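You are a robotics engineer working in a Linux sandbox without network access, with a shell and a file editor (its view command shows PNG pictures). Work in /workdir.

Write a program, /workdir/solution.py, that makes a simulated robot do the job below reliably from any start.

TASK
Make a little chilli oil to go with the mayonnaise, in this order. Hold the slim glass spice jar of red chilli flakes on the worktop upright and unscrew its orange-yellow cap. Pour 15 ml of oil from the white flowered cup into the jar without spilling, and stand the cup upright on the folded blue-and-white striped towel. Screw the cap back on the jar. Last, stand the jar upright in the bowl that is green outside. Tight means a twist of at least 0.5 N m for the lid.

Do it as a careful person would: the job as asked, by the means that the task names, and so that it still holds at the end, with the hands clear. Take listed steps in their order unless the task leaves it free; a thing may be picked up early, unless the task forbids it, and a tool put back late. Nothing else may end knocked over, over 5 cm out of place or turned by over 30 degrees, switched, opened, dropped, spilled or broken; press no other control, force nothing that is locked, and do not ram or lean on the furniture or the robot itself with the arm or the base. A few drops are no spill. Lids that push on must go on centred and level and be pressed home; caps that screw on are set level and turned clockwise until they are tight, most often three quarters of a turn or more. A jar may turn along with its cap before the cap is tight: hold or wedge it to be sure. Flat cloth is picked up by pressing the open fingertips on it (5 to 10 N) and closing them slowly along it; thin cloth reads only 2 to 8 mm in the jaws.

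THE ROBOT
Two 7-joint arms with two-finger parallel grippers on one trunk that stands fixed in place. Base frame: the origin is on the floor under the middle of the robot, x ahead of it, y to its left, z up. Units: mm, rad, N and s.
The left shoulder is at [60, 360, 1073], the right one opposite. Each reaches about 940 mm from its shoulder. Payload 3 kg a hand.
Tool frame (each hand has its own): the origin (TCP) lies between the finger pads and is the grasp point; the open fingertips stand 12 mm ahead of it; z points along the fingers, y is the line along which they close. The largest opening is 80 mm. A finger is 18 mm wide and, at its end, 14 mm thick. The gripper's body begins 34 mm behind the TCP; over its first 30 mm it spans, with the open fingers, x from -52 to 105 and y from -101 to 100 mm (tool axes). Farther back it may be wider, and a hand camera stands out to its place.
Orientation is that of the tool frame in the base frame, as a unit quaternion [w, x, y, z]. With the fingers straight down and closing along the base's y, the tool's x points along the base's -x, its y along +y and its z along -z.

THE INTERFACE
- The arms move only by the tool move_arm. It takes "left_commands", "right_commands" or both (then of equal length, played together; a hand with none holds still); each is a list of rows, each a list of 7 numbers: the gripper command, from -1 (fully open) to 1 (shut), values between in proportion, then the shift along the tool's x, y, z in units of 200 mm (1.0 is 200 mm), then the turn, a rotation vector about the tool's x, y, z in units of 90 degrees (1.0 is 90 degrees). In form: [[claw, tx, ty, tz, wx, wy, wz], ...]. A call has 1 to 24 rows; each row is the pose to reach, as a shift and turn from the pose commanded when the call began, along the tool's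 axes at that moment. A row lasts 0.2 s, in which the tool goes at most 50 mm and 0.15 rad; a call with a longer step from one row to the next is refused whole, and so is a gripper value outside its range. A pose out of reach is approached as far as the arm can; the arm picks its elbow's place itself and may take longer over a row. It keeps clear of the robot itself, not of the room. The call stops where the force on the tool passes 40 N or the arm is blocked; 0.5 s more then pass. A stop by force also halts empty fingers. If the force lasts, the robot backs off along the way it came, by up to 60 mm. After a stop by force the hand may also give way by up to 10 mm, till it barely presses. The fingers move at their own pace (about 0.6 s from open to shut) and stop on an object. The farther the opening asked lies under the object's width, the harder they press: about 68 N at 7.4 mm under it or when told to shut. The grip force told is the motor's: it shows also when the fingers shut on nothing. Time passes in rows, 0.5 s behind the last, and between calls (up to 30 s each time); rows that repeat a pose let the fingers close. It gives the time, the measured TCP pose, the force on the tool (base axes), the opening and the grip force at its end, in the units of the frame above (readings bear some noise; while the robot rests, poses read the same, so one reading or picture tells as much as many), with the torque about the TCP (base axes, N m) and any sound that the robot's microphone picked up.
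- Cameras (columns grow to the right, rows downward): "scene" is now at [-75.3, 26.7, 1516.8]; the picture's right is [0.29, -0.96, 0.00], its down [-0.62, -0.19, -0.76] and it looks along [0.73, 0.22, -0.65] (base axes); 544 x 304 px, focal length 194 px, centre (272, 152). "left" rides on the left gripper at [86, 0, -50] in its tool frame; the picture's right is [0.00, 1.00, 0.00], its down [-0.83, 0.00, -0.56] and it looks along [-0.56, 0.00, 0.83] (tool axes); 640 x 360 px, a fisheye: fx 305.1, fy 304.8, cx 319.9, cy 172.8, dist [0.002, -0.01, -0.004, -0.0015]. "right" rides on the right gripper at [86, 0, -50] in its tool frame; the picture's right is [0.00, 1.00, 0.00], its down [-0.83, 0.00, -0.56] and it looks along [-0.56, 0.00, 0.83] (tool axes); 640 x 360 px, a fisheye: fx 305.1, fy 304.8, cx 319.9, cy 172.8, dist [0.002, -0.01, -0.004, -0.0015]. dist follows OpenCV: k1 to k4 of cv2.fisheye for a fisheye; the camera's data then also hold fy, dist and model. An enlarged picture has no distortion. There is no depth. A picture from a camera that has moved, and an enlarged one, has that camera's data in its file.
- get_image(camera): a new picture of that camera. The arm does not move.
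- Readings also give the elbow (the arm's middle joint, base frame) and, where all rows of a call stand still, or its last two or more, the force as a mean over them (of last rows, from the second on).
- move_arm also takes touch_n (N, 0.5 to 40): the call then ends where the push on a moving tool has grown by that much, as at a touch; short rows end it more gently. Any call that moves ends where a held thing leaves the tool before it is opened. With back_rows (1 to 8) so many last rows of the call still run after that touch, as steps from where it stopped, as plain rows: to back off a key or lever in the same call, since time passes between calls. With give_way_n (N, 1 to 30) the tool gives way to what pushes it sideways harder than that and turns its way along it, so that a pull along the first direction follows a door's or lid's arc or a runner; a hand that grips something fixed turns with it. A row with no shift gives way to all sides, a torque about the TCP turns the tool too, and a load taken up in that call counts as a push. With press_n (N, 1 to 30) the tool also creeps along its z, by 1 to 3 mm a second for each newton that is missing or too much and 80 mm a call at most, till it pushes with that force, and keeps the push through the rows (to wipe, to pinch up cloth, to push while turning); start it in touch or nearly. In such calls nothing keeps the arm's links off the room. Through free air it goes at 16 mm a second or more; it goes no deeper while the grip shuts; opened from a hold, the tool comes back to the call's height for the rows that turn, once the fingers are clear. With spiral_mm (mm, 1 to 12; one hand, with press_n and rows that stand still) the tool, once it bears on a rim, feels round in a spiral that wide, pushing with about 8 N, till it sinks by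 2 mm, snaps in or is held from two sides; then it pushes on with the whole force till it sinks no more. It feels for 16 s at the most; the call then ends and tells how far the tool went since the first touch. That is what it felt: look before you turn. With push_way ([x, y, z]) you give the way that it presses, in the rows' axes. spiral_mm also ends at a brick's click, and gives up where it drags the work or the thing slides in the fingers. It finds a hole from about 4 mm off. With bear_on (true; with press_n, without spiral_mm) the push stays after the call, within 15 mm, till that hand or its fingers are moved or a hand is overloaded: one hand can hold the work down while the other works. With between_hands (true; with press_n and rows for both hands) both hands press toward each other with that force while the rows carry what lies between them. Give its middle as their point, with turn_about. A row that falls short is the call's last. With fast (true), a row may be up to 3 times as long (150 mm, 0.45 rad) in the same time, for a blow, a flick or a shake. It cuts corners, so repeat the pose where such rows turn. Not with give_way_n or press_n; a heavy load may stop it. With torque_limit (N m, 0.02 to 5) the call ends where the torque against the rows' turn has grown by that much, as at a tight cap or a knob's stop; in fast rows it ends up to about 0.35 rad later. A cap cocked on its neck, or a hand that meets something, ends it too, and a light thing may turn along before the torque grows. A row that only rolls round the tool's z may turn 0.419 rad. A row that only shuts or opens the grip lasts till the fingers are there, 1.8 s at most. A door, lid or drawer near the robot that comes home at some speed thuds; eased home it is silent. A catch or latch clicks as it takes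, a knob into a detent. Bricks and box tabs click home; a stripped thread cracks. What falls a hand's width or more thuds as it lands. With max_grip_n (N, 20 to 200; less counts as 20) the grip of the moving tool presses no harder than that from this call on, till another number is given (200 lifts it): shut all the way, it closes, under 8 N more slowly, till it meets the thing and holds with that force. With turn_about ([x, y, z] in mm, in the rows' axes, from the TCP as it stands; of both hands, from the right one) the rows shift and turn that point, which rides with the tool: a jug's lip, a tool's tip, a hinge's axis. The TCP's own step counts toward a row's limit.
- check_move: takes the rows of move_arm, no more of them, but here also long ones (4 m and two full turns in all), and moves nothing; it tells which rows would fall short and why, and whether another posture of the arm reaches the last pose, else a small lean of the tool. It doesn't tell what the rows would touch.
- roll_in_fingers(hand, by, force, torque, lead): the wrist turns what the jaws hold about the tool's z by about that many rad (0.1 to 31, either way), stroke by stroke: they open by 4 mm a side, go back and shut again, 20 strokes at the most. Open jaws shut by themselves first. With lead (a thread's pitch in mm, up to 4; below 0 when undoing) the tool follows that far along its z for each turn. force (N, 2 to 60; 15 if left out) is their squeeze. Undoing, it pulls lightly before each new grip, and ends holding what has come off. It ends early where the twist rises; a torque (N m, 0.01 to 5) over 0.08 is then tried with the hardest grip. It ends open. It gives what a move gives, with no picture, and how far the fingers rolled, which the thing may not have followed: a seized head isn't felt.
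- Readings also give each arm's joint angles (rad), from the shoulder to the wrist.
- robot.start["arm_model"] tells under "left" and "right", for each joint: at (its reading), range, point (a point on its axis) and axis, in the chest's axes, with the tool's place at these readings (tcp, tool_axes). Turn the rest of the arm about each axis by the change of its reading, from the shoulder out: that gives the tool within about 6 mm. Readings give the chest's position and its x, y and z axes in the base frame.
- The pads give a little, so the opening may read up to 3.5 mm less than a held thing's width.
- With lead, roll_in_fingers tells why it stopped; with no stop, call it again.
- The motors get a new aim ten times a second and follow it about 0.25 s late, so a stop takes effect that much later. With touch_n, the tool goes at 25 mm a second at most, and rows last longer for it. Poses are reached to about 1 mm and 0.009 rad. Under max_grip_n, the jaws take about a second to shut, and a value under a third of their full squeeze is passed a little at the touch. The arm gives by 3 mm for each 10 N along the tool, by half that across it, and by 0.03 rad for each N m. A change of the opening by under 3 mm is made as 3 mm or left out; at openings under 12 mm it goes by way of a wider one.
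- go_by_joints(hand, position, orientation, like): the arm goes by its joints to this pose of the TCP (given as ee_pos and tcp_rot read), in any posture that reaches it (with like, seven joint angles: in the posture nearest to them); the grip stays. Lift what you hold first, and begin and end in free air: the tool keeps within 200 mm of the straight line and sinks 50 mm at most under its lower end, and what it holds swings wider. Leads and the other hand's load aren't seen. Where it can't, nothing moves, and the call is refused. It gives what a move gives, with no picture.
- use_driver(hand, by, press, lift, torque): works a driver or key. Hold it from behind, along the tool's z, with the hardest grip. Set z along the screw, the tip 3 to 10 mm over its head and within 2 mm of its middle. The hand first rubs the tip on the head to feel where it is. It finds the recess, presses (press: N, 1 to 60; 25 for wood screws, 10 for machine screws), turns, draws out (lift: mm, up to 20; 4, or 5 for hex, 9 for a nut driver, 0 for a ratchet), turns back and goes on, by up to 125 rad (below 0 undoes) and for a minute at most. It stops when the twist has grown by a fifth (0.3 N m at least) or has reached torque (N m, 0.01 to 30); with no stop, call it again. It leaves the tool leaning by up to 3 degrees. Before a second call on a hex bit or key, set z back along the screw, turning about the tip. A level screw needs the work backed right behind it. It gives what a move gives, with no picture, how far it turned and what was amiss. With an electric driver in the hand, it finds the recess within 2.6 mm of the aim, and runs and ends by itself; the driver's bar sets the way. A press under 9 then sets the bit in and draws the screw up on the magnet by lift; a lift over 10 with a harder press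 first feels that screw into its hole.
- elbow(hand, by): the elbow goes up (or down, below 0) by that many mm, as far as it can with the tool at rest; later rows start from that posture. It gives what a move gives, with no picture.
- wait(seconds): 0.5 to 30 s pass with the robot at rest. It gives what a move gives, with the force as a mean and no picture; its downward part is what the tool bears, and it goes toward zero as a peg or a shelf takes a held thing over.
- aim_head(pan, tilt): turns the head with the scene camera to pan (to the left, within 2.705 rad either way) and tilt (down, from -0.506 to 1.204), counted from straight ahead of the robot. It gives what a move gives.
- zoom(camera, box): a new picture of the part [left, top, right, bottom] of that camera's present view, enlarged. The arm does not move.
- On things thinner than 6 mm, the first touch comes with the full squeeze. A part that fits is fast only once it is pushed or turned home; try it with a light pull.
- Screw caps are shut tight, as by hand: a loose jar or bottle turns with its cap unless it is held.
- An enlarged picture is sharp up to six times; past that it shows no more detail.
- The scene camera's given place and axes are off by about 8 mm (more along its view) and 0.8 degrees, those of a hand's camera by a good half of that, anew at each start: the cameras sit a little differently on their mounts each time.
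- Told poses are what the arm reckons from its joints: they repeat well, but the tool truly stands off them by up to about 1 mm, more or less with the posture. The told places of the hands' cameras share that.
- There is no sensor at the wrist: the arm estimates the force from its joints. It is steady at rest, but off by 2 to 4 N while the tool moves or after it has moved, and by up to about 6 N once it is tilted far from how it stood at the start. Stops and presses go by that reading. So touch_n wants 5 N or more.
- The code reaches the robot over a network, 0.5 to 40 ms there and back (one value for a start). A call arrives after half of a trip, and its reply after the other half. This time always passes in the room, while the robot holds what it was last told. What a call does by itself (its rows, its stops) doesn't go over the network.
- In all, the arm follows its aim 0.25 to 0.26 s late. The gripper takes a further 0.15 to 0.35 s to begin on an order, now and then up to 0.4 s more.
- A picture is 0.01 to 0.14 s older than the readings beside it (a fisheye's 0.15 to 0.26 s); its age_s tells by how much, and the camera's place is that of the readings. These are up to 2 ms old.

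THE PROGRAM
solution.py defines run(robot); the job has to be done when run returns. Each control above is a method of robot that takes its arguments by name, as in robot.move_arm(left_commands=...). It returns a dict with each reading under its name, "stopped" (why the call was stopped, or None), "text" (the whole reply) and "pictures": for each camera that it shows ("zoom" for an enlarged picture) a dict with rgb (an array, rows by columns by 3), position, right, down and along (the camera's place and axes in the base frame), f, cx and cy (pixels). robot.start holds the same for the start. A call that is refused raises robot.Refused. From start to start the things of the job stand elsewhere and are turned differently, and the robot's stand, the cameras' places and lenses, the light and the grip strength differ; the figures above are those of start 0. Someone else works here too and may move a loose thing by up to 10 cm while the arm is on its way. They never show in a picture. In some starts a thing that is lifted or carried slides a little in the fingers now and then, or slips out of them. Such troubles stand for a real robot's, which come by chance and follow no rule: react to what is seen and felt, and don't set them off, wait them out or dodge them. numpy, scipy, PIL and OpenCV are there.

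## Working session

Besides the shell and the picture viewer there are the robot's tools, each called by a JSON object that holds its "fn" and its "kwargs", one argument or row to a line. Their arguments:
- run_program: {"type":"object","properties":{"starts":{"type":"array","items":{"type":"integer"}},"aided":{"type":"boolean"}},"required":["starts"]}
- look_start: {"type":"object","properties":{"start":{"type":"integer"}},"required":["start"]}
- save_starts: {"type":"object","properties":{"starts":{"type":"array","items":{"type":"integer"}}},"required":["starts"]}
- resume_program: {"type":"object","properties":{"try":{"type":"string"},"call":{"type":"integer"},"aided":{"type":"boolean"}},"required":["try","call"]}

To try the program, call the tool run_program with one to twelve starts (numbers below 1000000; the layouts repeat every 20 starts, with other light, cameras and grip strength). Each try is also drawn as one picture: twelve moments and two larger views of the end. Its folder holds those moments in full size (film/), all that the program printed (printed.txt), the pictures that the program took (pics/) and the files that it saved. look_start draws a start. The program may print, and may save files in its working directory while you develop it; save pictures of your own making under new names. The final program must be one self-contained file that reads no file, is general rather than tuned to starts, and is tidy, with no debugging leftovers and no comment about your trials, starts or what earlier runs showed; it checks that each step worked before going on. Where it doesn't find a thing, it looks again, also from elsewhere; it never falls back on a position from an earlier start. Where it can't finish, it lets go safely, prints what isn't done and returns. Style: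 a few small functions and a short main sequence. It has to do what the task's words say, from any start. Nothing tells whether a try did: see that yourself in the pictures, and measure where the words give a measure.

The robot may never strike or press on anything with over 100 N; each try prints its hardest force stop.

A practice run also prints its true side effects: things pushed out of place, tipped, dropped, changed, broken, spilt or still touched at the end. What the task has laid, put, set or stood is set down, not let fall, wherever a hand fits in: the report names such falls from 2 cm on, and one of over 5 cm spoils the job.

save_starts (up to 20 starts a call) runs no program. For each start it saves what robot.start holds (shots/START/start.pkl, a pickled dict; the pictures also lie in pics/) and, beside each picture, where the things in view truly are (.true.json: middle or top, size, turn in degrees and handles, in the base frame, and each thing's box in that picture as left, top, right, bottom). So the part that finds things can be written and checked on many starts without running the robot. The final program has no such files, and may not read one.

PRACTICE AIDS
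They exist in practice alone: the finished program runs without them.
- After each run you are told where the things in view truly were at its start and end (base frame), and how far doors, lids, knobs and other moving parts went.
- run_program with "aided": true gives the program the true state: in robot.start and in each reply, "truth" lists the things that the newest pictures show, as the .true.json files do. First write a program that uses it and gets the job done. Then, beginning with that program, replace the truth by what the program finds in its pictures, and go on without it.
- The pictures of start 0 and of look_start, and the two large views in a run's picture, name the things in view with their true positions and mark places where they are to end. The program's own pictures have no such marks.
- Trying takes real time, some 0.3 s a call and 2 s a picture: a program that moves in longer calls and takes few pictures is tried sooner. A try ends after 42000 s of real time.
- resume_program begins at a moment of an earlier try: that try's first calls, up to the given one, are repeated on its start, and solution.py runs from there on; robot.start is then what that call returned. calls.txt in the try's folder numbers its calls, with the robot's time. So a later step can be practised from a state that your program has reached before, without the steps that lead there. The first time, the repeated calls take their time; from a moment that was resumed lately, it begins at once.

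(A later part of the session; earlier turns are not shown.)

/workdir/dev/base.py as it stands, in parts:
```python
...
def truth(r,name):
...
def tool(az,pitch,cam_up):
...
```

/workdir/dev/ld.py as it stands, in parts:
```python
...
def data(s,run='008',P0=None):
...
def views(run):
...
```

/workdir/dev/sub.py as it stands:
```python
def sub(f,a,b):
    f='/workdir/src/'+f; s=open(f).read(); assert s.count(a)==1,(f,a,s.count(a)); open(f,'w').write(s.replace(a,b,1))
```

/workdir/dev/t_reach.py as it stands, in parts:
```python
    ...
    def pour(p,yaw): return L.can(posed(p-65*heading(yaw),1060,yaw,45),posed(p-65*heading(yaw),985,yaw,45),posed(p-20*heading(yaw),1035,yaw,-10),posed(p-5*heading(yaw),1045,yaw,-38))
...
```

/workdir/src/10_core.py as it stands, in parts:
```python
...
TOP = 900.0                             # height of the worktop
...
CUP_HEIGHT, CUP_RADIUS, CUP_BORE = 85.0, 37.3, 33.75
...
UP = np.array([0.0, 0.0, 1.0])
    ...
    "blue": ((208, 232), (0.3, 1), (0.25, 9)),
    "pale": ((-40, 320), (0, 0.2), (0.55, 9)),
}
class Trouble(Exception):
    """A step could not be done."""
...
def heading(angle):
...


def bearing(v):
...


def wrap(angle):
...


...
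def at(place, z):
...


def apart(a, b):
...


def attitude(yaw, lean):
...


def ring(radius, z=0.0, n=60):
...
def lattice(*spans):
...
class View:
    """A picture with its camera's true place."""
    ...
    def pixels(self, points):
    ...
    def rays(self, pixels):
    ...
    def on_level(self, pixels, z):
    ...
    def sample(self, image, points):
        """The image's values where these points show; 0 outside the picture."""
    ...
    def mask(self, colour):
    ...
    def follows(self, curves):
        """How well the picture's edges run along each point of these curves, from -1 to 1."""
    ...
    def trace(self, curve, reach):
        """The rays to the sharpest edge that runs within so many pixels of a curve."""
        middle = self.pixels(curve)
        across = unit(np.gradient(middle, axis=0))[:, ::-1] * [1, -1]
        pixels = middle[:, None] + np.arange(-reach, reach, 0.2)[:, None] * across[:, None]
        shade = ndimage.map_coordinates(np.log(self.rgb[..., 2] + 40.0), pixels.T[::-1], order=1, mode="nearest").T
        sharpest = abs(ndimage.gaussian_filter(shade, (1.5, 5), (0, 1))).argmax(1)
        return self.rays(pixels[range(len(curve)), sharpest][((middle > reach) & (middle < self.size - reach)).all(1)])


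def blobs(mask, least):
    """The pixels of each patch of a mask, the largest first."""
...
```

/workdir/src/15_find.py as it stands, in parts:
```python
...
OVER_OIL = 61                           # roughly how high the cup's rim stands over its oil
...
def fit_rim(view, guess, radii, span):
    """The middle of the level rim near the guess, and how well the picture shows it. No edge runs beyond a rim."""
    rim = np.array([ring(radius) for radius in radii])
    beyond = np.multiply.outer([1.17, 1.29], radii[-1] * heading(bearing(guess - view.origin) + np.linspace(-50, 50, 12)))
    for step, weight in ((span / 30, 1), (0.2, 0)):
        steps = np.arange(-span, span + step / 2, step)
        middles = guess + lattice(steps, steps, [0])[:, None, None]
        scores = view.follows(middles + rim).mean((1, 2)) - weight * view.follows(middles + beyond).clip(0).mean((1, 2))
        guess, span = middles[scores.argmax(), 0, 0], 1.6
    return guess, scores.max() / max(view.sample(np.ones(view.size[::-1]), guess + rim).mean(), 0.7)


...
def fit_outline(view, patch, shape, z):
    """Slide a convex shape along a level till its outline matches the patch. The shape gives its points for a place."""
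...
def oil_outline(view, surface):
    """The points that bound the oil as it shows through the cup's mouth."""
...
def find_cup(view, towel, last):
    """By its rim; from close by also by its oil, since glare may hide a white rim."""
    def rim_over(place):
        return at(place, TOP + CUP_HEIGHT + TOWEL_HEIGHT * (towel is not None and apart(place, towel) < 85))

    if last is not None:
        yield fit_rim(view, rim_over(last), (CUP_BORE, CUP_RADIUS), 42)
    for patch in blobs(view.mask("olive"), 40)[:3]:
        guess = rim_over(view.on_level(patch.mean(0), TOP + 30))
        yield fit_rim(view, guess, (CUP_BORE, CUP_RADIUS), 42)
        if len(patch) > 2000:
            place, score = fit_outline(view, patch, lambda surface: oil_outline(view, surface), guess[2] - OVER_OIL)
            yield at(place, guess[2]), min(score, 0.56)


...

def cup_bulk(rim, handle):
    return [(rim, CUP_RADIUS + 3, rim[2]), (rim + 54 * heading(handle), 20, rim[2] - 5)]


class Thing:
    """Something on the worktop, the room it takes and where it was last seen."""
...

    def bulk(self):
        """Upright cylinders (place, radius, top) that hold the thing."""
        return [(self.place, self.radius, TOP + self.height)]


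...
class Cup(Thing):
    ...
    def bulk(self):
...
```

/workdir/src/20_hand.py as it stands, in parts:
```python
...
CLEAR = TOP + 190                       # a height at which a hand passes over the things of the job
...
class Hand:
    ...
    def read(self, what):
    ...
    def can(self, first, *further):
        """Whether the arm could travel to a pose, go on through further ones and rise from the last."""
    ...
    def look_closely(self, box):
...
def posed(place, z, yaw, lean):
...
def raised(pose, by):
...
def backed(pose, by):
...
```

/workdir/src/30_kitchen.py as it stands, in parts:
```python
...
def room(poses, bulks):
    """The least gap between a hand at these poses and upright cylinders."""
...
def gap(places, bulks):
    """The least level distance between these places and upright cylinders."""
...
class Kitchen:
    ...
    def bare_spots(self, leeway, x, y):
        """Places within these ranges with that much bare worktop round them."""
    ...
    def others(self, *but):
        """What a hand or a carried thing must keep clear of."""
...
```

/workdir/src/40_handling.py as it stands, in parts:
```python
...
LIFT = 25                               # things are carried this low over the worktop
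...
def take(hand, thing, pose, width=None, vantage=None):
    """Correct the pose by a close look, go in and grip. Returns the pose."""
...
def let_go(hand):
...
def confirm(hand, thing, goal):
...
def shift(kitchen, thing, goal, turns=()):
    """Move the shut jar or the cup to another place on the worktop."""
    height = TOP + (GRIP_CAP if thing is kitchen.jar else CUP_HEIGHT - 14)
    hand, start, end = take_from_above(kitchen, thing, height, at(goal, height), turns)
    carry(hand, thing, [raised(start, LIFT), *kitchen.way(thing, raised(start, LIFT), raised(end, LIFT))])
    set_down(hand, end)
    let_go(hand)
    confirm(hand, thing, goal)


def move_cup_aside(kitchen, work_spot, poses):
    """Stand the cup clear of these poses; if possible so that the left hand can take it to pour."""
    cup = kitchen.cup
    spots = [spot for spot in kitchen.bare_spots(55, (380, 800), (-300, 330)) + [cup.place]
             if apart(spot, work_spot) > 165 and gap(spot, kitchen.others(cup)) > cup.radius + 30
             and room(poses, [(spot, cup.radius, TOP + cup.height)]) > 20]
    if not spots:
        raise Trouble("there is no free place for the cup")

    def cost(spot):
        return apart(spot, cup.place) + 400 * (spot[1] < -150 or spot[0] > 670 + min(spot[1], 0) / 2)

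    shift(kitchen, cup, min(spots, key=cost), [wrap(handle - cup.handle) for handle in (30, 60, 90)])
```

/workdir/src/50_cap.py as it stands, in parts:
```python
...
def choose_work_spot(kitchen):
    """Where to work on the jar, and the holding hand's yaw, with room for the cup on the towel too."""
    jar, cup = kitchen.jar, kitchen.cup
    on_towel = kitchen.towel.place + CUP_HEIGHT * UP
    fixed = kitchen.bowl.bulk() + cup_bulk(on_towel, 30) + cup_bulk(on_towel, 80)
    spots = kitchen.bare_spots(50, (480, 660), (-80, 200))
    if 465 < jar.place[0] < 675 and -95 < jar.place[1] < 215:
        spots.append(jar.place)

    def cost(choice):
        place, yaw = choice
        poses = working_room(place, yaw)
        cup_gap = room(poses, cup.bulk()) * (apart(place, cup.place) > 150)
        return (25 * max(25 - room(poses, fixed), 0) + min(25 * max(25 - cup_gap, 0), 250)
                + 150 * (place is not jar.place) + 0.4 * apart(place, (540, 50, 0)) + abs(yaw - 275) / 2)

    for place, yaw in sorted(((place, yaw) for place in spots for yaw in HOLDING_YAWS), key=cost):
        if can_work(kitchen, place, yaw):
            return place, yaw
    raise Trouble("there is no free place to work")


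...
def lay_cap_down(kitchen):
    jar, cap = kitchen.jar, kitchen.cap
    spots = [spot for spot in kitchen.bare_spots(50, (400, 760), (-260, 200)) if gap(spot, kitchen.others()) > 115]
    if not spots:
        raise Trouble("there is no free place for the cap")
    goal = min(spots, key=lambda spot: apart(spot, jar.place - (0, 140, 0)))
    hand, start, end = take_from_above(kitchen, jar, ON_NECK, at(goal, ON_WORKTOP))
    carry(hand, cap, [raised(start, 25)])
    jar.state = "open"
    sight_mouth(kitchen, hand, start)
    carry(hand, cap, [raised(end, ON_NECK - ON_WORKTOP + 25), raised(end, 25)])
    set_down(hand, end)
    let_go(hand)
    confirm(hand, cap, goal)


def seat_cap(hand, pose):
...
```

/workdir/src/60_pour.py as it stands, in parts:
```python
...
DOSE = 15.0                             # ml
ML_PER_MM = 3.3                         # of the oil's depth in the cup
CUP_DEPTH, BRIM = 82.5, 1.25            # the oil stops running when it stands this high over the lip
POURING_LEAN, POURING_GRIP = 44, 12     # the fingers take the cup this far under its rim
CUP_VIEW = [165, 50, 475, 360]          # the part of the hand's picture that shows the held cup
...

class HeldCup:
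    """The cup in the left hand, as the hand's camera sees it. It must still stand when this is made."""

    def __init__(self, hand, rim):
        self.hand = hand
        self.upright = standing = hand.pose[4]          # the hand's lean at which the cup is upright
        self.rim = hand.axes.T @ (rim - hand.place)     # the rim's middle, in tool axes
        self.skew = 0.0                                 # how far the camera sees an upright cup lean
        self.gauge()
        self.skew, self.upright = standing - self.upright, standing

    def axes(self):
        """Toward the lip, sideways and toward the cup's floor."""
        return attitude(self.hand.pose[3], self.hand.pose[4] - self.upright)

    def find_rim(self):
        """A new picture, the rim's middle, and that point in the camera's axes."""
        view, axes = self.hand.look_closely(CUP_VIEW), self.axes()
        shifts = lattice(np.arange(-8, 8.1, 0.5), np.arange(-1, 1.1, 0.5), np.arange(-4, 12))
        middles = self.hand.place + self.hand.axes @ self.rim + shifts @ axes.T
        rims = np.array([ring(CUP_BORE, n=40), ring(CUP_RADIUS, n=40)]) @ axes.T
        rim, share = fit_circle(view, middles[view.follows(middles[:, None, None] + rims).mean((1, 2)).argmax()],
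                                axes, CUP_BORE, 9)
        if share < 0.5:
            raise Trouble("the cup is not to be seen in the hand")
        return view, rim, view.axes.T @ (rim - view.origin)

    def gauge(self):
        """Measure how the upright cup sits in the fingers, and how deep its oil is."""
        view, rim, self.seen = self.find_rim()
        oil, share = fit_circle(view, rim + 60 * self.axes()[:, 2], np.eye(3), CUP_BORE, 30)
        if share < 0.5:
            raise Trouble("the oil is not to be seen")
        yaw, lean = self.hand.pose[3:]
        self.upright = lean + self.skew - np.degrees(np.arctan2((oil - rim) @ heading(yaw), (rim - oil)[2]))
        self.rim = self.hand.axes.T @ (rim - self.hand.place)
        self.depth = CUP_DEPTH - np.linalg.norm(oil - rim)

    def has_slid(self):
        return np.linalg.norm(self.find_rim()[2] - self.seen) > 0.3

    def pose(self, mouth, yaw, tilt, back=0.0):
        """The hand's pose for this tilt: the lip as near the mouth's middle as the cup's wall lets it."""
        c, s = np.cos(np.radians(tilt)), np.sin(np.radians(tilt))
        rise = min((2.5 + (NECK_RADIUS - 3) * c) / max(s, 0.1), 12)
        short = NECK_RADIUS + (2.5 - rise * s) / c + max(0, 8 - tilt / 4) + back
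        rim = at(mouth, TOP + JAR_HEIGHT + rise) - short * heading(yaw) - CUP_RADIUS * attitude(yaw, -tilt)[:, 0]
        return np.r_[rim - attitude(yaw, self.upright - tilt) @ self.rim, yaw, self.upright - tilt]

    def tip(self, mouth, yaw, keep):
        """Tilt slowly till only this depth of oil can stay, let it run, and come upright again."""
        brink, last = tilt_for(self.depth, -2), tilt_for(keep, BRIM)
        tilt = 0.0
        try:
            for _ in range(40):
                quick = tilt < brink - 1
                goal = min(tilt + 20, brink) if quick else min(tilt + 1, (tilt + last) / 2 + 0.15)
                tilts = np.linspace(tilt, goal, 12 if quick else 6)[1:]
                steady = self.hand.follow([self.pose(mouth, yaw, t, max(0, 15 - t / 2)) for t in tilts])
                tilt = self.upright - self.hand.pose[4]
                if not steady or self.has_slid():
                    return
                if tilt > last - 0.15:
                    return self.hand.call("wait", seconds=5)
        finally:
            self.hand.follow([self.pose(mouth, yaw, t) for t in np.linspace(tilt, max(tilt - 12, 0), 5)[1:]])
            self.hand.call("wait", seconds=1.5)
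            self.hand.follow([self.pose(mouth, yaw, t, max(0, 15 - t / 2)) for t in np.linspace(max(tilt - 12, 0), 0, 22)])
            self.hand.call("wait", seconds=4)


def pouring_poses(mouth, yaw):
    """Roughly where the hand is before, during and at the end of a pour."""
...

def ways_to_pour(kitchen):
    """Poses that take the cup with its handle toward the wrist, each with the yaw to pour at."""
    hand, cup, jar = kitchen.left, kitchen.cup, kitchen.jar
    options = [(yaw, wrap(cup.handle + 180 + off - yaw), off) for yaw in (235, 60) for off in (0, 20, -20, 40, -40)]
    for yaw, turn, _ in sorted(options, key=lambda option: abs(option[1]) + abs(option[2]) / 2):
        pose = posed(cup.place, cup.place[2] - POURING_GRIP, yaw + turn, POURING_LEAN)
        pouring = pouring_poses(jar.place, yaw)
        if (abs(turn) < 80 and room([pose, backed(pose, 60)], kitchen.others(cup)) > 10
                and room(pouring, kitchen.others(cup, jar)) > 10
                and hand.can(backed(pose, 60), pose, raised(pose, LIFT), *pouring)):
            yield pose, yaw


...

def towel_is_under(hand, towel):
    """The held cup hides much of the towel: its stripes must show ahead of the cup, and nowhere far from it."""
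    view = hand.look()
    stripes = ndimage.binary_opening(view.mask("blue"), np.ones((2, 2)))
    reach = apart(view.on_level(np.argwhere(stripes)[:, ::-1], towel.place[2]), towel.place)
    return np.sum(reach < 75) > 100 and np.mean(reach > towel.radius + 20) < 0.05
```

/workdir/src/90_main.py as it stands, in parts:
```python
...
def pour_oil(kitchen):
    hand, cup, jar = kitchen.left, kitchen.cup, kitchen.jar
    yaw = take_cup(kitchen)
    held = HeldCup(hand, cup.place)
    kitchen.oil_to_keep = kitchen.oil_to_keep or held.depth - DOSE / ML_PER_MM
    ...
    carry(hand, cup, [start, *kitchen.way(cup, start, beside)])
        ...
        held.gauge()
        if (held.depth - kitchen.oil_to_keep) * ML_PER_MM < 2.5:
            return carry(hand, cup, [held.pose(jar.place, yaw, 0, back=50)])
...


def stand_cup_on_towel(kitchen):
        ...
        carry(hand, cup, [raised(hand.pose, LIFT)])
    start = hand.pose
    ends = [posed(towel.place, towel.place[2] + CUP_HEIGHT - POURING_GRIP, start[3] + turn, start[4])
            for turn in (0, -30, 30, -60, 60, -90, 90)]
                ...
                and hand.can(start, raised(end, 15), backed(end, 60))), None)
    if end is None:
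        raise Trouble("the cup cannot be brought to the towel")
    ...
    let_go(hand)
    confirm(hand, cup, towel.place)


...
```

View /tmp/m.png

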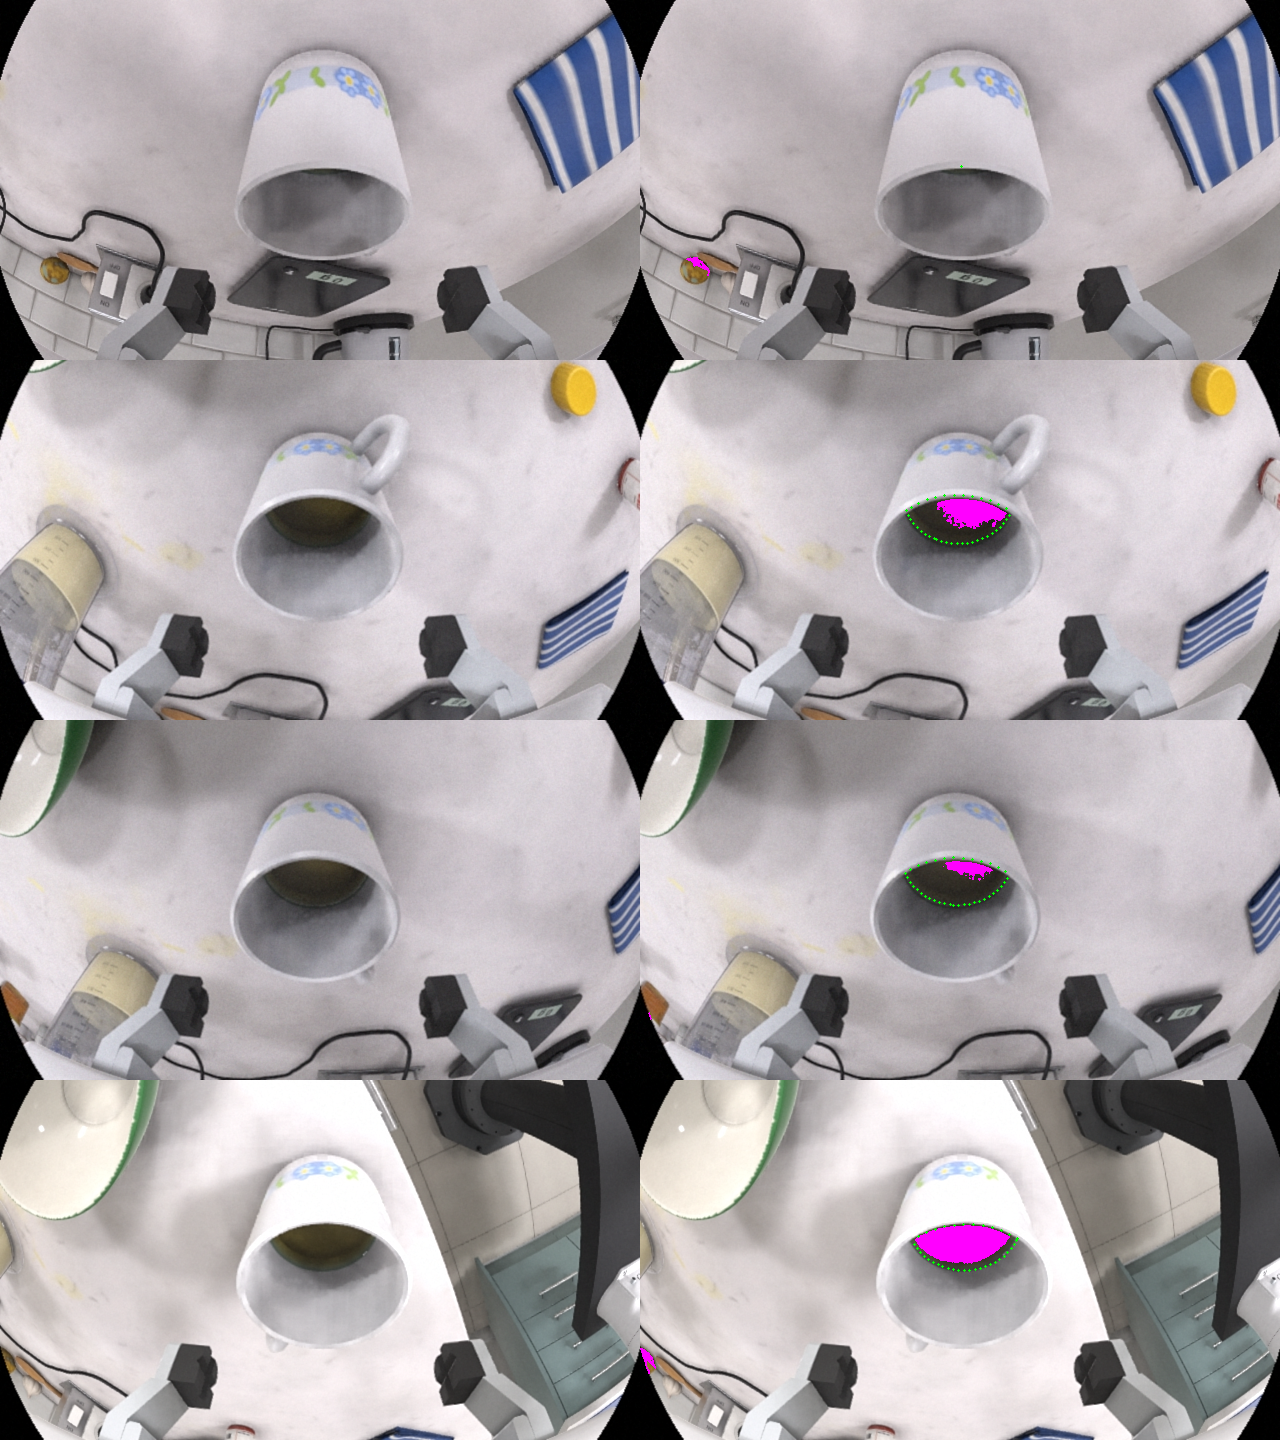

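```bash
cd /workdir; cat > /tmp/e.py <<'E'
exec(open('dev/sub.py').read())
sub('15_find.py','''    for step, weight in ((span / 30, 1), (0.2, 0)):
        steps = np.arange(-span, span + step / 2, step)
        middles = guess + lattice(steps, steps, [0])[:, None, None]
        scores = view.follows(middles + rim).mean((1, 2)) - weight * view.follows(middles + beyond).clip(0).mean((1, 2))
        guess, span = middles[scores.argmax(), 0, 0], 1.6
    return guess, scores.max() / max(view.sample(np.ones(view.size[::-1]), guess + rim).mean(), 0.7)
''','''    best = guess[None]
    for reach, count, weight, keep in ((span, 61, 1, 40), (span / 60, 5, 1, 1), (0.8, 9, 0, 1)):
        steps = np.linspace(-reach, reach, count)
        middles = (best[:, None] + lattice(steps, steps, [0])).reshape(-1, 1, 1, 3)
        scores = view.follows(middles + rim).mean((1, 2)) - weight * view.follows(middles + beyond).clip(0).mean((1, 2))
        best = middles[np.argsort(-scores)[:keep], 0, 0]
    return best[0], scores.max() / max(view.sample(np.ones(view.size[::-1]), best + rim).mean(), 0.7)
''')
sub('15_find.py','yield fit_rim(view, rim_over(last), (CUP_BORE, CUP_RADIUS), 42)','yield fit_rim(view, rim_over(last), (CUP_BORE, CUP_RADIUS), 20)')
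sub('15_find.py','''    for patch in blobs(view.mask("olive"), 40)[:3]:
        guess = rim_over(view.on_level(patch.mean(0), TOP + 30))
        yield fit_rim(view, guess, (CUP_BORE, CUP_RADIUS), 42)
        if len(patch) > 2000:
            place, score = fit_outline(view, patch, lambda surface: oil_outline(view, surface), guess[2] - OVER_OIL)
            yield at(place, guess[2]), min(score, 0.56)
''','''    olive = view.mask("olive")
    for patch in blobs(olive, 40)[:3]:
        yield fit_rim(view, rim_over(view.on_level(patch.mean(0), TOP + 30)), (CUP_BORE, CUP_RADIUS), 42)
    for patch in blobs(ndimage.binary_dilation(olive, iterations=10, mask=view.mask("dim")), 2000)[:1]:
        rim = rim_over(view.on_level(patch.mean(0), TOP + 30))[2]
        place, score = fit_outline(view, patch, lambda surface: oil_outline(view, surface), rim - OVER_OIL)
        yield at(place, rim), min(score, 0.56)
''')
sub('10_core.py','''    "pale": (''','''    "dim": ((-40, 320), (0, 1), (0, 0.6)),
    "pale": (''')
E
python3 /tmp/e.py
cat > /tmp/a.py <<'E'
exec(open('dev/ld.py').read())
import os
from multiprocessing import Pool
def over(v):
    w=View.__new__(View); w.__dict__.update({k:x for k,x in v.__dict__.items() if k not in('hsv','edges')})
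    g=v.rgb.mean(2); w.rgb=np.clip(v.rgb*(275/np.median(g[g>8])),0,255).astype(np.uint8); return w
def one(r):
    V=views(r[5:])['views']; S=[]; rng=np.random.default_rng(0)
    for i,v in enumerate(V):
        if v.opening>79 and v.tcp[2]<1100 and 'cup' in v.truth and apart(v.tcp,v.truth['cup'])<60 and v.dist is not None and v.tcp[2]>1000:
            c=v.truth['cup']; t='%d:'%i
            for w in (v,over(v)):
                p,s=max(find_cup(w,c if c[2]>950 else None,c+rng.normal(0,2,3)),key=lambda a:a[1]); t+='%.2f/%.1f%s '%(s,apart(p,c),'!' if s<.55 else '')
            S.append(t)
    return r[9:],' '.join(S)
with Pool(2) as P:
    for o in P.map(one,[r for r in sorted(glob.glob('runs/02[34]*')) if os.path.exists(r+'/data.pkl') and '024_start100' not in r]): print(*o)
E
time python3 /tmp/a.py
```

```text
start100 
start102 4:0.85/0.6 0.56/2.2  5:0.87/0.7 0.55/2.1 
start103 4:0.78/1.2 0.56/3.2  5:0.59/0.6 0.56/1.0  14:0.82/1.3 0.56/2.2  33:0.89/0.6 0.56/2.3 
start104 11:0.92/0.7 0.56/1.9  28:0.94/0.5 0.60/0.5 
start105 21:0.72/1.4 0.56/3.1  22:0.70/0.8 0.56/1.6  23:0.94/1.9 0.56/1.8  45:0.93/0.6 0.56/0.3 
start106 12:0.66/0.5 0.56/2.1  30:0.91/1.5 0.56/1.8 
start108 11:0.64/0.9 0.56/2.9  30:0.90/0.8 0.56/0.4 
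start110 4:0.69/1.5 0.54/1.0!  5:0.82/1.3 0.56/3.3  22:0.91/0.6 0.56/0.7  23:0.92/0.9 0.56/0.7  41:0.93/0.4 0.56/0.6 
start102 4:0.86/0.6 0.56/2.2  5:0.86/0.6 0.56/2.0  13:0.89/0.7 0.56/1.1  18:0.93/0.7 0.56/0.9  36:0.96/0.1 0.56/0.6 
start110 13:0.70/2.1 0.56/1.3  30:0.92/1.2 0.56/1.0 
start111 4:0.69/1.3 0.56/1.0  5:0.70/0.3 0.56/0.8  13:0.90/0.7 0.56/1.1  35:0.88/1.6 0.77/1.4 
start112 11:0.70/1.2 0.36/1.0!  12:0.66/0.5 0.56/1.1  17:0.72/1.1 0.38/1.0!  18:0.72/0.3 0.38/0.6!  23:0.73/0.8 0.39/1.0!  24:0.73/0.4 0.39/0.4!  29:0.74/0.2 0.36/0.3!  30:0.76/0.1 0.36/0.1!  35:0.70/1.3 0.53/1.4!  36:0.55/1.7 0.56/2.8  41:0.55/2.9! 0.29/1.7!  46:0.64/3.2 0.56/1.6  47:0.69/1.3 0.56/2.3  48:0.74/1.1 0.56/2.3  49:0.83/0.8 0.56/0.5  67:0.96/0.6 0.56/0.9 
start114 4:0.79/0.8 0.35/0.7!  5:0.86/0.5 0.56/0.8  13:0.90/0.8 0.56/1.0  43:0.96/0.8 0.56/1.3 
start115 11:0.71/0.5 0.56/1.6  29:0.89/0.7 0.61/0.6 
start116 11:0.75/0.5 0.56/1.7  12:0.73/0.4 0.56/1.5  42:0.93/0.7 0.56/0.3 
start118 4:0.91/0.3 0.74/0.4  5:0.69/0.9 0.47/0.9!  14:0.78/0.5 0.74/0.8  15:0.71/1.0 0.54/0.9!  20:0.82/0.6 0.56/1.3  47:0.95/0.6 0.56/1.1 
start119 12:0.91/1.7 0.56/0.9  29:0.94/0.5 0.56/0.3 
real	0m30.731s
user	0m53.383s
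sys	0m3.134s
```

```bash
cd /workdir; cat > /tmp/e.py <<'E'
exec(open('dev/sub.py').read())
sub('15_find.py','''        yield fit_rim(view, rim_over(last), (CUP_BORE, CUP_RADIUS), 20)
''','''        place, score = fit_rim(view, rim_over(last), (CUP_BORE, CUP_RADIUS), 20)
        yield place, 1.5 * score
''')
sub('10_core.py','''        sharpest = abs(ndimage.gaussian_filter(shade, (1.5, 5), (0, 1))).argmax(1)
        return self.rays(pixels[range(len(curve)), sharpest][((middle > reach) & (middle < self.size - reach)).all(1)])
''','''        slope = abs(ndimage.gaussian_filter(shade, (1.5, 5), (0, 1)))
        shown = ((middle > reach) & (middle < self.size - reach)).all(1) & (slope.max(1) > FAINT)
        return self.rays(pixels[range(len(curve)), slope.argmax(1)][shown])
''')
E
python3 /tmp/e.py
cat > /tmp/a.py <<'E'
exec(open('dev/ld.py').read())
class H: pass
def over(v):
    w=View.__new__(View); w.__dict__.update({k:x for k,x in v.__dict__.items() if k not in('hsv','edges')})
    g=v.rgb.mean(2); w.rgb=np.clip(v.rgb*(265/np.median(g[g>8])),0,255).astype(np.uint8); return w
def mk(v):
    h=H(); h.place=v.tcp; h.axes=v.tool; x,y,z=v.tool.T; h.pose=np.r_[v.tcp,bearing(y)+90,np.degrees(np.arctan2(x[2],-z[2]))]; h.look_closely=lambda b:v; return h
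_fc=fit_circle; SH=[]
def fit_circle(*a):
    r=_fc(*a); SH.append((r[1],len(a[0].trace(a[1]+ring(a[3],n=240)@a[2].T,a[4])))); return r[0],1
for FAINT in (0,0.0005,0.001):
  print('FAINT',FAINT)
  for run,f in (('024_start100',lambda v:v),('024_start118',lambda v:v),('024_start119',over)):
    V=[f(v) for v in views(run)['views'] if v.dist is None]
    if '100' in run: V=V[3:]
    c=HeldCup.__new__(HeldCup); c.upright=44; c.rim=np.array([9.5,0,-9.5]); c.skew=0; o=[]
    for v in V[:14]:
        c.hand=mk(v); SH.clear()
        if v.tag=='gauge': c.gauge(); o.append('G%.1f(%.2f)'%(c.depth,SH[0][0]))
        else: o.append('%.2f(%.2f,%d)'%(np.linalg.norm(c.find_rim()[2]-c.seen),*SH[0]))
    print(run[9:],*o)
E
python3 /tmp/a.py
```

```text
FAINT 0
100 G21.5(0.67) G21.5(0.52) 1.63(0.54,171) G21.6(0.63) 0.19(0.67,171) 0.27(0.64,172) G21.5(0.60) 0.85(0.37,173)
118 G26.5(0.84) G26.6(0.91) 0.09(0.86,145) 0.02(0.83,145) 0.05(0.67,146) 0.11(0.72,146) 0.09(0.67,145) 0.16(0.74,145) 0.17(0.73,145) 0.24(0.82,144) 1.79(0.57,147) G24.2(0.89) 0.02(0.89,145) 0.02(0.83,145)
119 G26.2(0.81) G26.3(0.80) 0.26(0.45,175) 0.34(0.34,172) 0.10(0.65,177) 0.21(0.54,173) 0.47(0.76,177) 0.59(0.77,175) 0.77(0.59,174) 0.56(0.60,175) 0.74(0.62,175) 0.59(0.58,175) 0.49(0.61,175) G21.4(0.85)
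FAINT 0.0005
100 G21.5(1.00) G21.4(0.84) 1.91(1.00,54) G21.6(0.94) 2.13(0.74,103) 0.23(0.79,114) G21.5(1.00) 6.17(1.00,9)
118 G26.5(0.84) G26.6(0.92) 0.09(0.86,145) 0.02(0.83,145) 0.06(0.67,145) 0.11(0.72,145) 0.10(0.67,144) 0.16(0.76,142) 0.16(0.74,143) 0.24(0.82,141) 1.78(0.58,146) G24.2(0.90) 0.02(0.89,145) 0.02(0.83,145)
119 G26.2(0.98) G26.4(1.00) 0.36(1.00,43) 0.50(1.00,13) 0.22(0.92,79) 1.29(0.63,109) 0.86(0.93,100) 0.61(0.96,102) 0.79(0.72,118) 0.44(0.97,108) 0.75(0.70,117) 0.68(0.66,118) 0.68(0.72,110) G21.4(1.00)
FAINT 0.001
100 G21.5(1.00) G21.3(0.83) 6.12(0.45,94) G21.6(1.00) 2.17(0.85,92) 0.24(0.79,106) G21.5(1.00) 1.37(1.00,2)
118 G26.5(0.84) G26.6(0.92) 0.09(0.86,145) 0.02(0.83,145) 0.07(0.67,141) 0.13(0.72,141) 0.10(0.66,140) 0.16(0.76,140) 0.16(0.74,140) 0.25(0.82,137) 1.76(0.60,134) G24.2(0.90) 0.02(0.89,145) 0.02(0.83,145)
119 G26.2(0.99) G26.4(1.00) 0.49(1.00,42) 0.42(1.00,7) 0.24(0.93,71) 1.31(0.63,104) 0.86(0.94,99) 0.63(1.00,90) 0.80(0.73,111) 0.66(0.78,111) 0.77(0.74,107) 0.70(0.68,111) 0.72(0.75,97) G21.4(1.00)
```

```bash
cd /workdir; cat > /tmp/e.py <<'E'
exec(open('dev/sub.py').read())
sub('10_core.py','''        slope = abs(ndimage.gaussian_filter(shade, (1.5, 5), (0, 1)))
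        shown = ((middle > reach) & (middle < self.size - reach)).all(1) & (slope.max(1) > FAINT)
        return self.rays(pixels[range(len(curve)), slope.argmax(1)][shown])
''','''        sharpest = abs(ndimage.gaussian_filter(shade, (1.5, 5), (0, 1))).argmax(1)
        return self.rays(pixels[range(len(curve)), sharpest][((middle > reach) & (middle < self.size - reach)).all(1)])
''')
sub('60_pour.py',open('src/60_pour.py').read().split('class HeldCup:')[1].split('    def pose(self')[0],'''
    """The cup in the left hand, as the hand's camera sees it. It must still stand when this is made."""

    def __init__(self, hand, rim):
        self.hand = hand
        self.upright = standing = hand.pose[4]          # the hand's lean at which the cup is upright
        self.rim = hand.axes.T @ (rim - hand.place)     # the rim's middle, in tool axes
        self.skew = 0.0                                 # how far the camera sees an upright cup lean
        self.gauge()
        self.skew, self.upright = standing - self.upright, standing

    def axes(self):
        """Toward the lip, sideways and toward the cup's floor."""
        return attitude(self.hand.pose[3], self.hand.pose[4] - self.upright)

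    def match_rim(self, view, near):
        """Places that the rim's middle may have slid to, and how well the picture shows it at each."""
        middles = near + lattice(np.arange(-8, 8.1, 0.25), np.arange(-1, 1.1, 0.5), np.arange(-4, 9, 0.5)) @ self.axes().T
        rims = np.array([ring(CUP_BORE, n=40), ring(CUP_RADIUS, n=40)]) @ self.axes().T
        return middles, view.follows(middles[:, None, None] + rims).mean((1, 2))

    def gauge(self):
        """Measure how the upright cup sits in the fingers, and how deep its oil is."""
        self.hand.call("wait", seconds=3)
        view = self.hand.look_closely(CUP_VIEW)
        middles, scores = self.match_rim(view, self.hand.place + self.hand.axes @ self.rim)
        rim, rim_share = fit_circle(view, middles[scores.argmax()], self.axes(), CUP_BORE, 6)
        oil, oil_share = fit_circle(view, rim + OVER_OIL * self.axes()[:, 2], np.eye(3), CUP_BORE, 30)
        if rim_share < 0.3 or oil_share < 0.5:
            raise Trouble("the oil cannot be gauged")
        yaw, lean = self.hand.pose[3:]
        self.upright = lean + self.skew - np.degrees(np.arctan2((oil - rim) @ heading(yaw), (rim - oil)[2]))
        self.rim = self.hand.axes.T @ (rim - self.hand.place)
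        self.seen = view.axes.T @ (middles[scores.argmax()] - view.origin)
        self.depth = CUP_DEPTH - np.linalg.norm(oil - rim)

    def has_slid(self):
        view = self.hand.look_closely(CUP_VIEW)
        before = view.origin + view.axes @ self.seen
        middles, scores = self.match_rim(view, before)
        return scores.max() > scores[np.linalg.norm(middles - before, axis=1) < 0.8].max() + 0.1

''')
E
python3 /tmp/e.py
cat > /tmp/a.py <<'E'
exec(open('dev/ld.py').read())
import os
from multiprocessing import Pool
class H:
    def call(s,*a,**k): pass
def over(v):
    w=View.__new__(View); w.__dict__.update({k:x for k,x in v.__dict__.items() if k not in('hsv','edges')})
    g=v.rgb.mean(2); w.rgb=np.clip(v.rgb*(265/np.median(g[g>8])),0,255).astype(np.uint8); return w
def mk(v):
    h=H(); h.place=v.tcp; h.axes=v.tool; x,y,z=v.tool.T; h.pose=np.r_[v.tcp,bearing(y)+90,np.degrees(np.arctan2(x[2],-z[2]))]; h.look_closely=lambda b:v; return h
_fc=fit_circle; SH=[]
def fit_circle(*a):
    r=_fc(*a); SH.append(r[1]); return r[0],1
def one(a):
    run,ov=a
    V=[over(v) if ov else v for v in views(run)['views'] if v.dist is None]
    if not V: return ''
    c=HeldCup.__new__(HeldCup); c.upright=44; c.rim=np.array([9.5,0,-9.5]); c.skew=0; o=[]; D=[]
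    for v in V:
        c.hand=mk(v); SH.clear()
        if v.tag=='gauge':
            if D: o.append('[%s]'%' '.join('%.2f'%d for d in sorted(D)[-2:])); D=[]
            c.gauge(); o.append('%.2f(%.1f)'%(c.depth,SH[0]))
        else:
            b=v.origin+v.axes@c.seen; m,s=c.match_rim(v,b); D.append(s.max()-s[np.linalg.norm(m-b,axis=1)<.8].max())
    return run[2:].replace('start','')+('o ' if ov else ' ')+' '.join(o)
R=[r[5:] for r in sorted(glob.glob('runs/02[34]*')) if os.path.exists(r+'/data.pkl')]
with Pool(2) as P:
    for o in P.map(one,[(r,0) for r in R]+[(r,1) for r in R[-7:]],1):
        if o: print(o)
E
time python3 /tmp/a.py
```

```text
3_103 21.57(1.0) 21.52(1.0) [0.00 0.00] 16.79(1.0)
3_104 26.38(1.0) 26.46(1.0) [0.00 0.00] 21.31(1.0)
3_105 20.84(1.0) 20.73(1.0) [0.00 0.20] 20.86(1.0) [0.00 0.00] 16.71(1.0)
3_106 24.24(1.0) 24.28(0.9) [0.00 0.00] 19.37(1.0)
3_108 19.34(1.0) 19.37(1.0) [0.00 0.00] 14.87(1.0)
3_110 24.88(1.0) 24.98(1.0) [0.00 0.00] 20.17(1.0)
4_100 21.32(0.7) 21.41(0.8) [0.00] 21.50(0.8) 21.47(0.7) [0.00] 21.61(0.8) [0.00 0.00] 21.58(0.6)
4_102 21.89(1.0) 22.00(1.0) [0.00 0.00] 17.16(1.0)
4_110 24.83(1.0) 24.73(1.0) [0.00 0.00] 20.30(0.9)
4_111 19.75(1.0) 18.79(1.0) [0.00 0.26] 19.61(1.0) [0.00 0.00] 15.52(1.0)
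4_112 22.65(1.0) 22.66(1.0) [0.00 0.00] 18.31(1.0)
4_114 23.30(1.0) 23.41(1.0) [0.00 0.00] 19.74(1.0) [0.00 0.00] 18.47(0.9)
4_115 23.86(1.0) 23.94(1.0) [0.00 0.00] 18.60(1.0)
4_116 19.09(0.9) 18.38(1.0) [0.00 0.00] 15.52(1.0) [0.00 0.00] 15.17(1.0)
4_118 26.54(0.9) 26.60(1.0) [0.00 0.00] 24.16(1.0) [0.00 0.00] 22.03(1.0)
4_119 26.12(1.0) 26.17(1.0) [0.00 0.00] 21.19(1.0)
4_111o 19.76(1.0) 18.87(1.0) [0.00 0.05] 19.67(1.0) [0.00 0.00] 15.57(1.0)
4_112o 22.65(0.9) 22.71(0.8) [0.00 0.00] 18.35(0.8)
4_114o 23.32(0.6) 23.50(0.8) [0.03 0.04] 19.88(0.8) [0.03 0.03] 18.60(0.8)
4_115o 23.86(0.8) 24.08(0.7) [0.03 0.04] 18.67(0.8)
4_116o 19.04(0.9) 18.25(0.6) [0.00 0.01] 15.48(0.6) [0.03 0.03] 15.15(0.7)
4_118o 26.56(0.9) 26.64(0.9) [0.01 0.03] 24.30(0.6) [0.00 0.00] 22.28(0.7)
4_119o 26.19(0.8) 26.58(0.8) [0.01 0.05] 21.34(0.9)
real	0m24.573s
user	0m44.785s
sys	0m2.634s
```

```bash
cd /workdir; cat > /tmp/e.py <<'E'
exec(open('dev/sub.py').read())
sub('60_pour.py','self.hand.call("wait", seconds=3)','self.hand.call("wait", seconds=4)')
sub('60_pour.py','''0, 22)])
            self.hand.call("wait", seconds=4)
''','''0, 22)])
''')
sub('60_pour.py','ML_PER_MM = 3.3 ','ML_PER_MM = 3.25')
sub('90_main.py','* ML_PER_MM < 2.5:','* ML_PER_MM < 2:')
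s=open('src/40_handling.py').read()
i=s.index('def move_cup_aside'); open('src/40_handling.py','w').write(s[:i])
sub('40_handling.py','''    let_go(hand)
    confirm(hand, thing, goal)
''','''    let_go(hand)
    confirm(hand, thing, goal)
    return end[3] - start[3]
''')
sub('40_handling.py','"""Move the shut jar or the cup to another place on the worktop."""','"""Move the shut jar or the cup to another place on the worktop. Returns how far that turned it."""')
s=open('src/60_pour.py').read()
sub('60_pour.py',s[s.index('def ways_to_pour'):s.index('def towel_is_under')],'''def ways_to_pour(kitchen, place, handle, mouth):
    """Poses that take the cup at this place with its handle toward the wrist, each with the yaw to pour at."""
    bulks = kitchen.others(kitchen.cup, kitchen.jar)
    options = [(yaw, wrap(handle + 180 + off - yaw), off) for yaw in (235, 60) for off in (0, 20, -20, 40, -40)]
    for yaw, turn, _ in sorted(options, key=lambda option: abs(option[1]) + abs(option[2]) / 2):
        pose, pouring = posed(place, place[2] - POURING_GRIP, yaw + turn, POURING_LEAN), pouring_poses(mouth, yaw)
        if (abs(turn) < 80 and room([pose, backed(pose, 60)], [*bulks, *kitchen.jar.bulk(mouth)]) > 10
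                and room(pouring, bulks) > 10 and kitchen.left.can(backed(pose, 60), pose, raised(pose, LIFT), *pouring)):
            yield pose, yaw


def move_cup_aside(kitchen, mouth, poses):
    """Stand the cup clear of these poses, and so that the left hand can take it to pour."""
    cup = kitchen.cup
    spots = [at(spot, TOP + CUP_HEIGHT) for spot in kitchen.bare_spots(55, (380, 800), (-300, 330))
             if apart(spot, mouth) > 165 and gap(spot, kitchen.others(cup)) > cup.radius + 30
             and room(poses, [(spot, cup.radius, TOP + CUP_HEIGHT)]) > 20]
    spots.sort(key=lambda spot: apart(spot, cup.place) + 4 * max(apart(spot, kitchen.left.shoulder) - 700, 0))
    for spot in spots[:40]:
        handles = [handle for handle in (30, 60, 90) if any(ways_to_pour(kitchen, spot, handle, mouth))]
        if handles:
            cup.handle += shift(kitchen, cup, spot, [wrap(handle - cup.handle) for handle in handles])
            return
    raise Trouble("there is no free place for the cup")


def take_cup(kitchen):
    """Take the cup as for pouring; if it stands wrong for that, move it first. Returns the yaw to pour at."""
    cup, jar = kitchen.cup, kitchen.jar
    for again in (False, True):
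        if again:
            move_cup_aside(kitchen, jar.place, [posed(jar.place, CLEAR, 0, 0)])
        for pose, yaw in ways_to_pour(kitchen, cup.place, cup.handle, jar.place):
            take(kitchen.left, cup, pose)
            return yaw
    raise Trouble("the left hand cannot take the cup")


''')
sub('15_find.py','''    def bulk(self):
        """Upright cylinders (place, radius, top) that hold the thing."""
        return [(self.place, self.radius, TOP + self.height)]''','''    def bulk(self, place=None):
        """Upright cylinders (place, radius, top) that hold the thing where it is, or at another place."""
        return [(self.place if place is None else place, self.radius, TOP + self.height)]''')
sub('15_find.py','''def cup_bulk(rim, handle):
    return [(rim, CUP_RADIUS + 3, rim[2]), (rim + 54 * heading(handle), 20, rim[2] - 5)]


''','')
sub('15_find.py','''    def bulk(self):
        return cup_bulk(self.place, self.handle)''','''    def bulk(self, place=None, handle=None):
        rim, handle = (self.place, self.handle) if place is None else (place, handle)
        return [(rim, CUP_RADIUS + 3, rim[2]), (rim + 54 * heading(handle), 20, rim[2] - 5)]''')
sub('50_cap.py','cup_bulk(on_towel, 30) + cup_bulk(on_towel, 80)','cup.bulk(on_towel, 30) + cup.bulk(on_towel, 80)')
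s=open('src/90_main.py').read()
sub('90_main.py',s[s.index('    start = hand.pose\n    ends'):s.index('    if end is None')],'''    start, rim = hand.pose, towel.place + CUP_HEIGHT * UP
    handle = cup.handle - hand.trail[0][3]
    ends = [posed(rim, rim[2] - POURING_GRIP, start[3] + turn, start[4]) for turn in (0, -30, 30, -60, 60, -90, 90)]
    ends.sort(key=lambda end: -min(room(kitchen.work_poses, cup.bulk(rim, end[3] + handle)), 15))
    end = next((end for end in ends if room([end, backed(end, 60)], kitchen.others(cup)) > 10
                and hand.can(start, raised(end, 15), backed(end, 60))), None)
''')
sub('90_main.py','''    confirm(hand, cup, towel.place)
''','''    cup.handle = end[3] + handle
    confirm(hand, cup, rim)
''')
E
python3 /tmp/e.py; bash dev/build.sh dev/hooks.py; sed -n '/def stand_cup_on_towel/,/def shut_jar/p' src/90_main.py
```

```text
def stand_cup_on_towel(kitchen):
    hand, cup, towel = kitchen.left, kitchen.cup, kitchen.towel
    if not hand.trail:
        if apart(cup.place, towel.place) < 40:
            return
        take_cup(kitchen)
        carry(hand, cup, [raised(hand.pose, LIFT)])
    start, rim = hand.pose, towel.place + CUP_HEIGHT * UP
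    handle = cup.handle - hand.trail[0][3]
    ends = [posed(rim, rim[2] - POURING_GRIP, start[3] + turn, start[4]) for turn in (0, -30, 30, -60, 60, -90, 90)]
    ends.sort(key=lambda end: -min(room(kitchen.work_poses, cup.bulk(rim, end[3] + handle)), 15))
    end = next((end for end in ends if room([end, backed(end, 60)], kitchen.others(cup)) > 10
                and hand.can(start, raised(end, 15), backed(end, 60))), None)
    if end is None:
        raise Trouble("the cup cannot be brought to the towel")
    carry(hand, cup, [raised(start, end[2] + 15 - start[2])])
    carry(hand, cup, kitchen.way(cup, hand.pose, raised(end, 15)))
    if not towel_is_under(hand, towel):
        raise Trouble("the towel is not where it was")
    set_down(hand, end)
    let_go(hand)
    cup.handle = end[3] + handle
    confirm(hand, cup, rim)


def shut_jar(kitchen):
```

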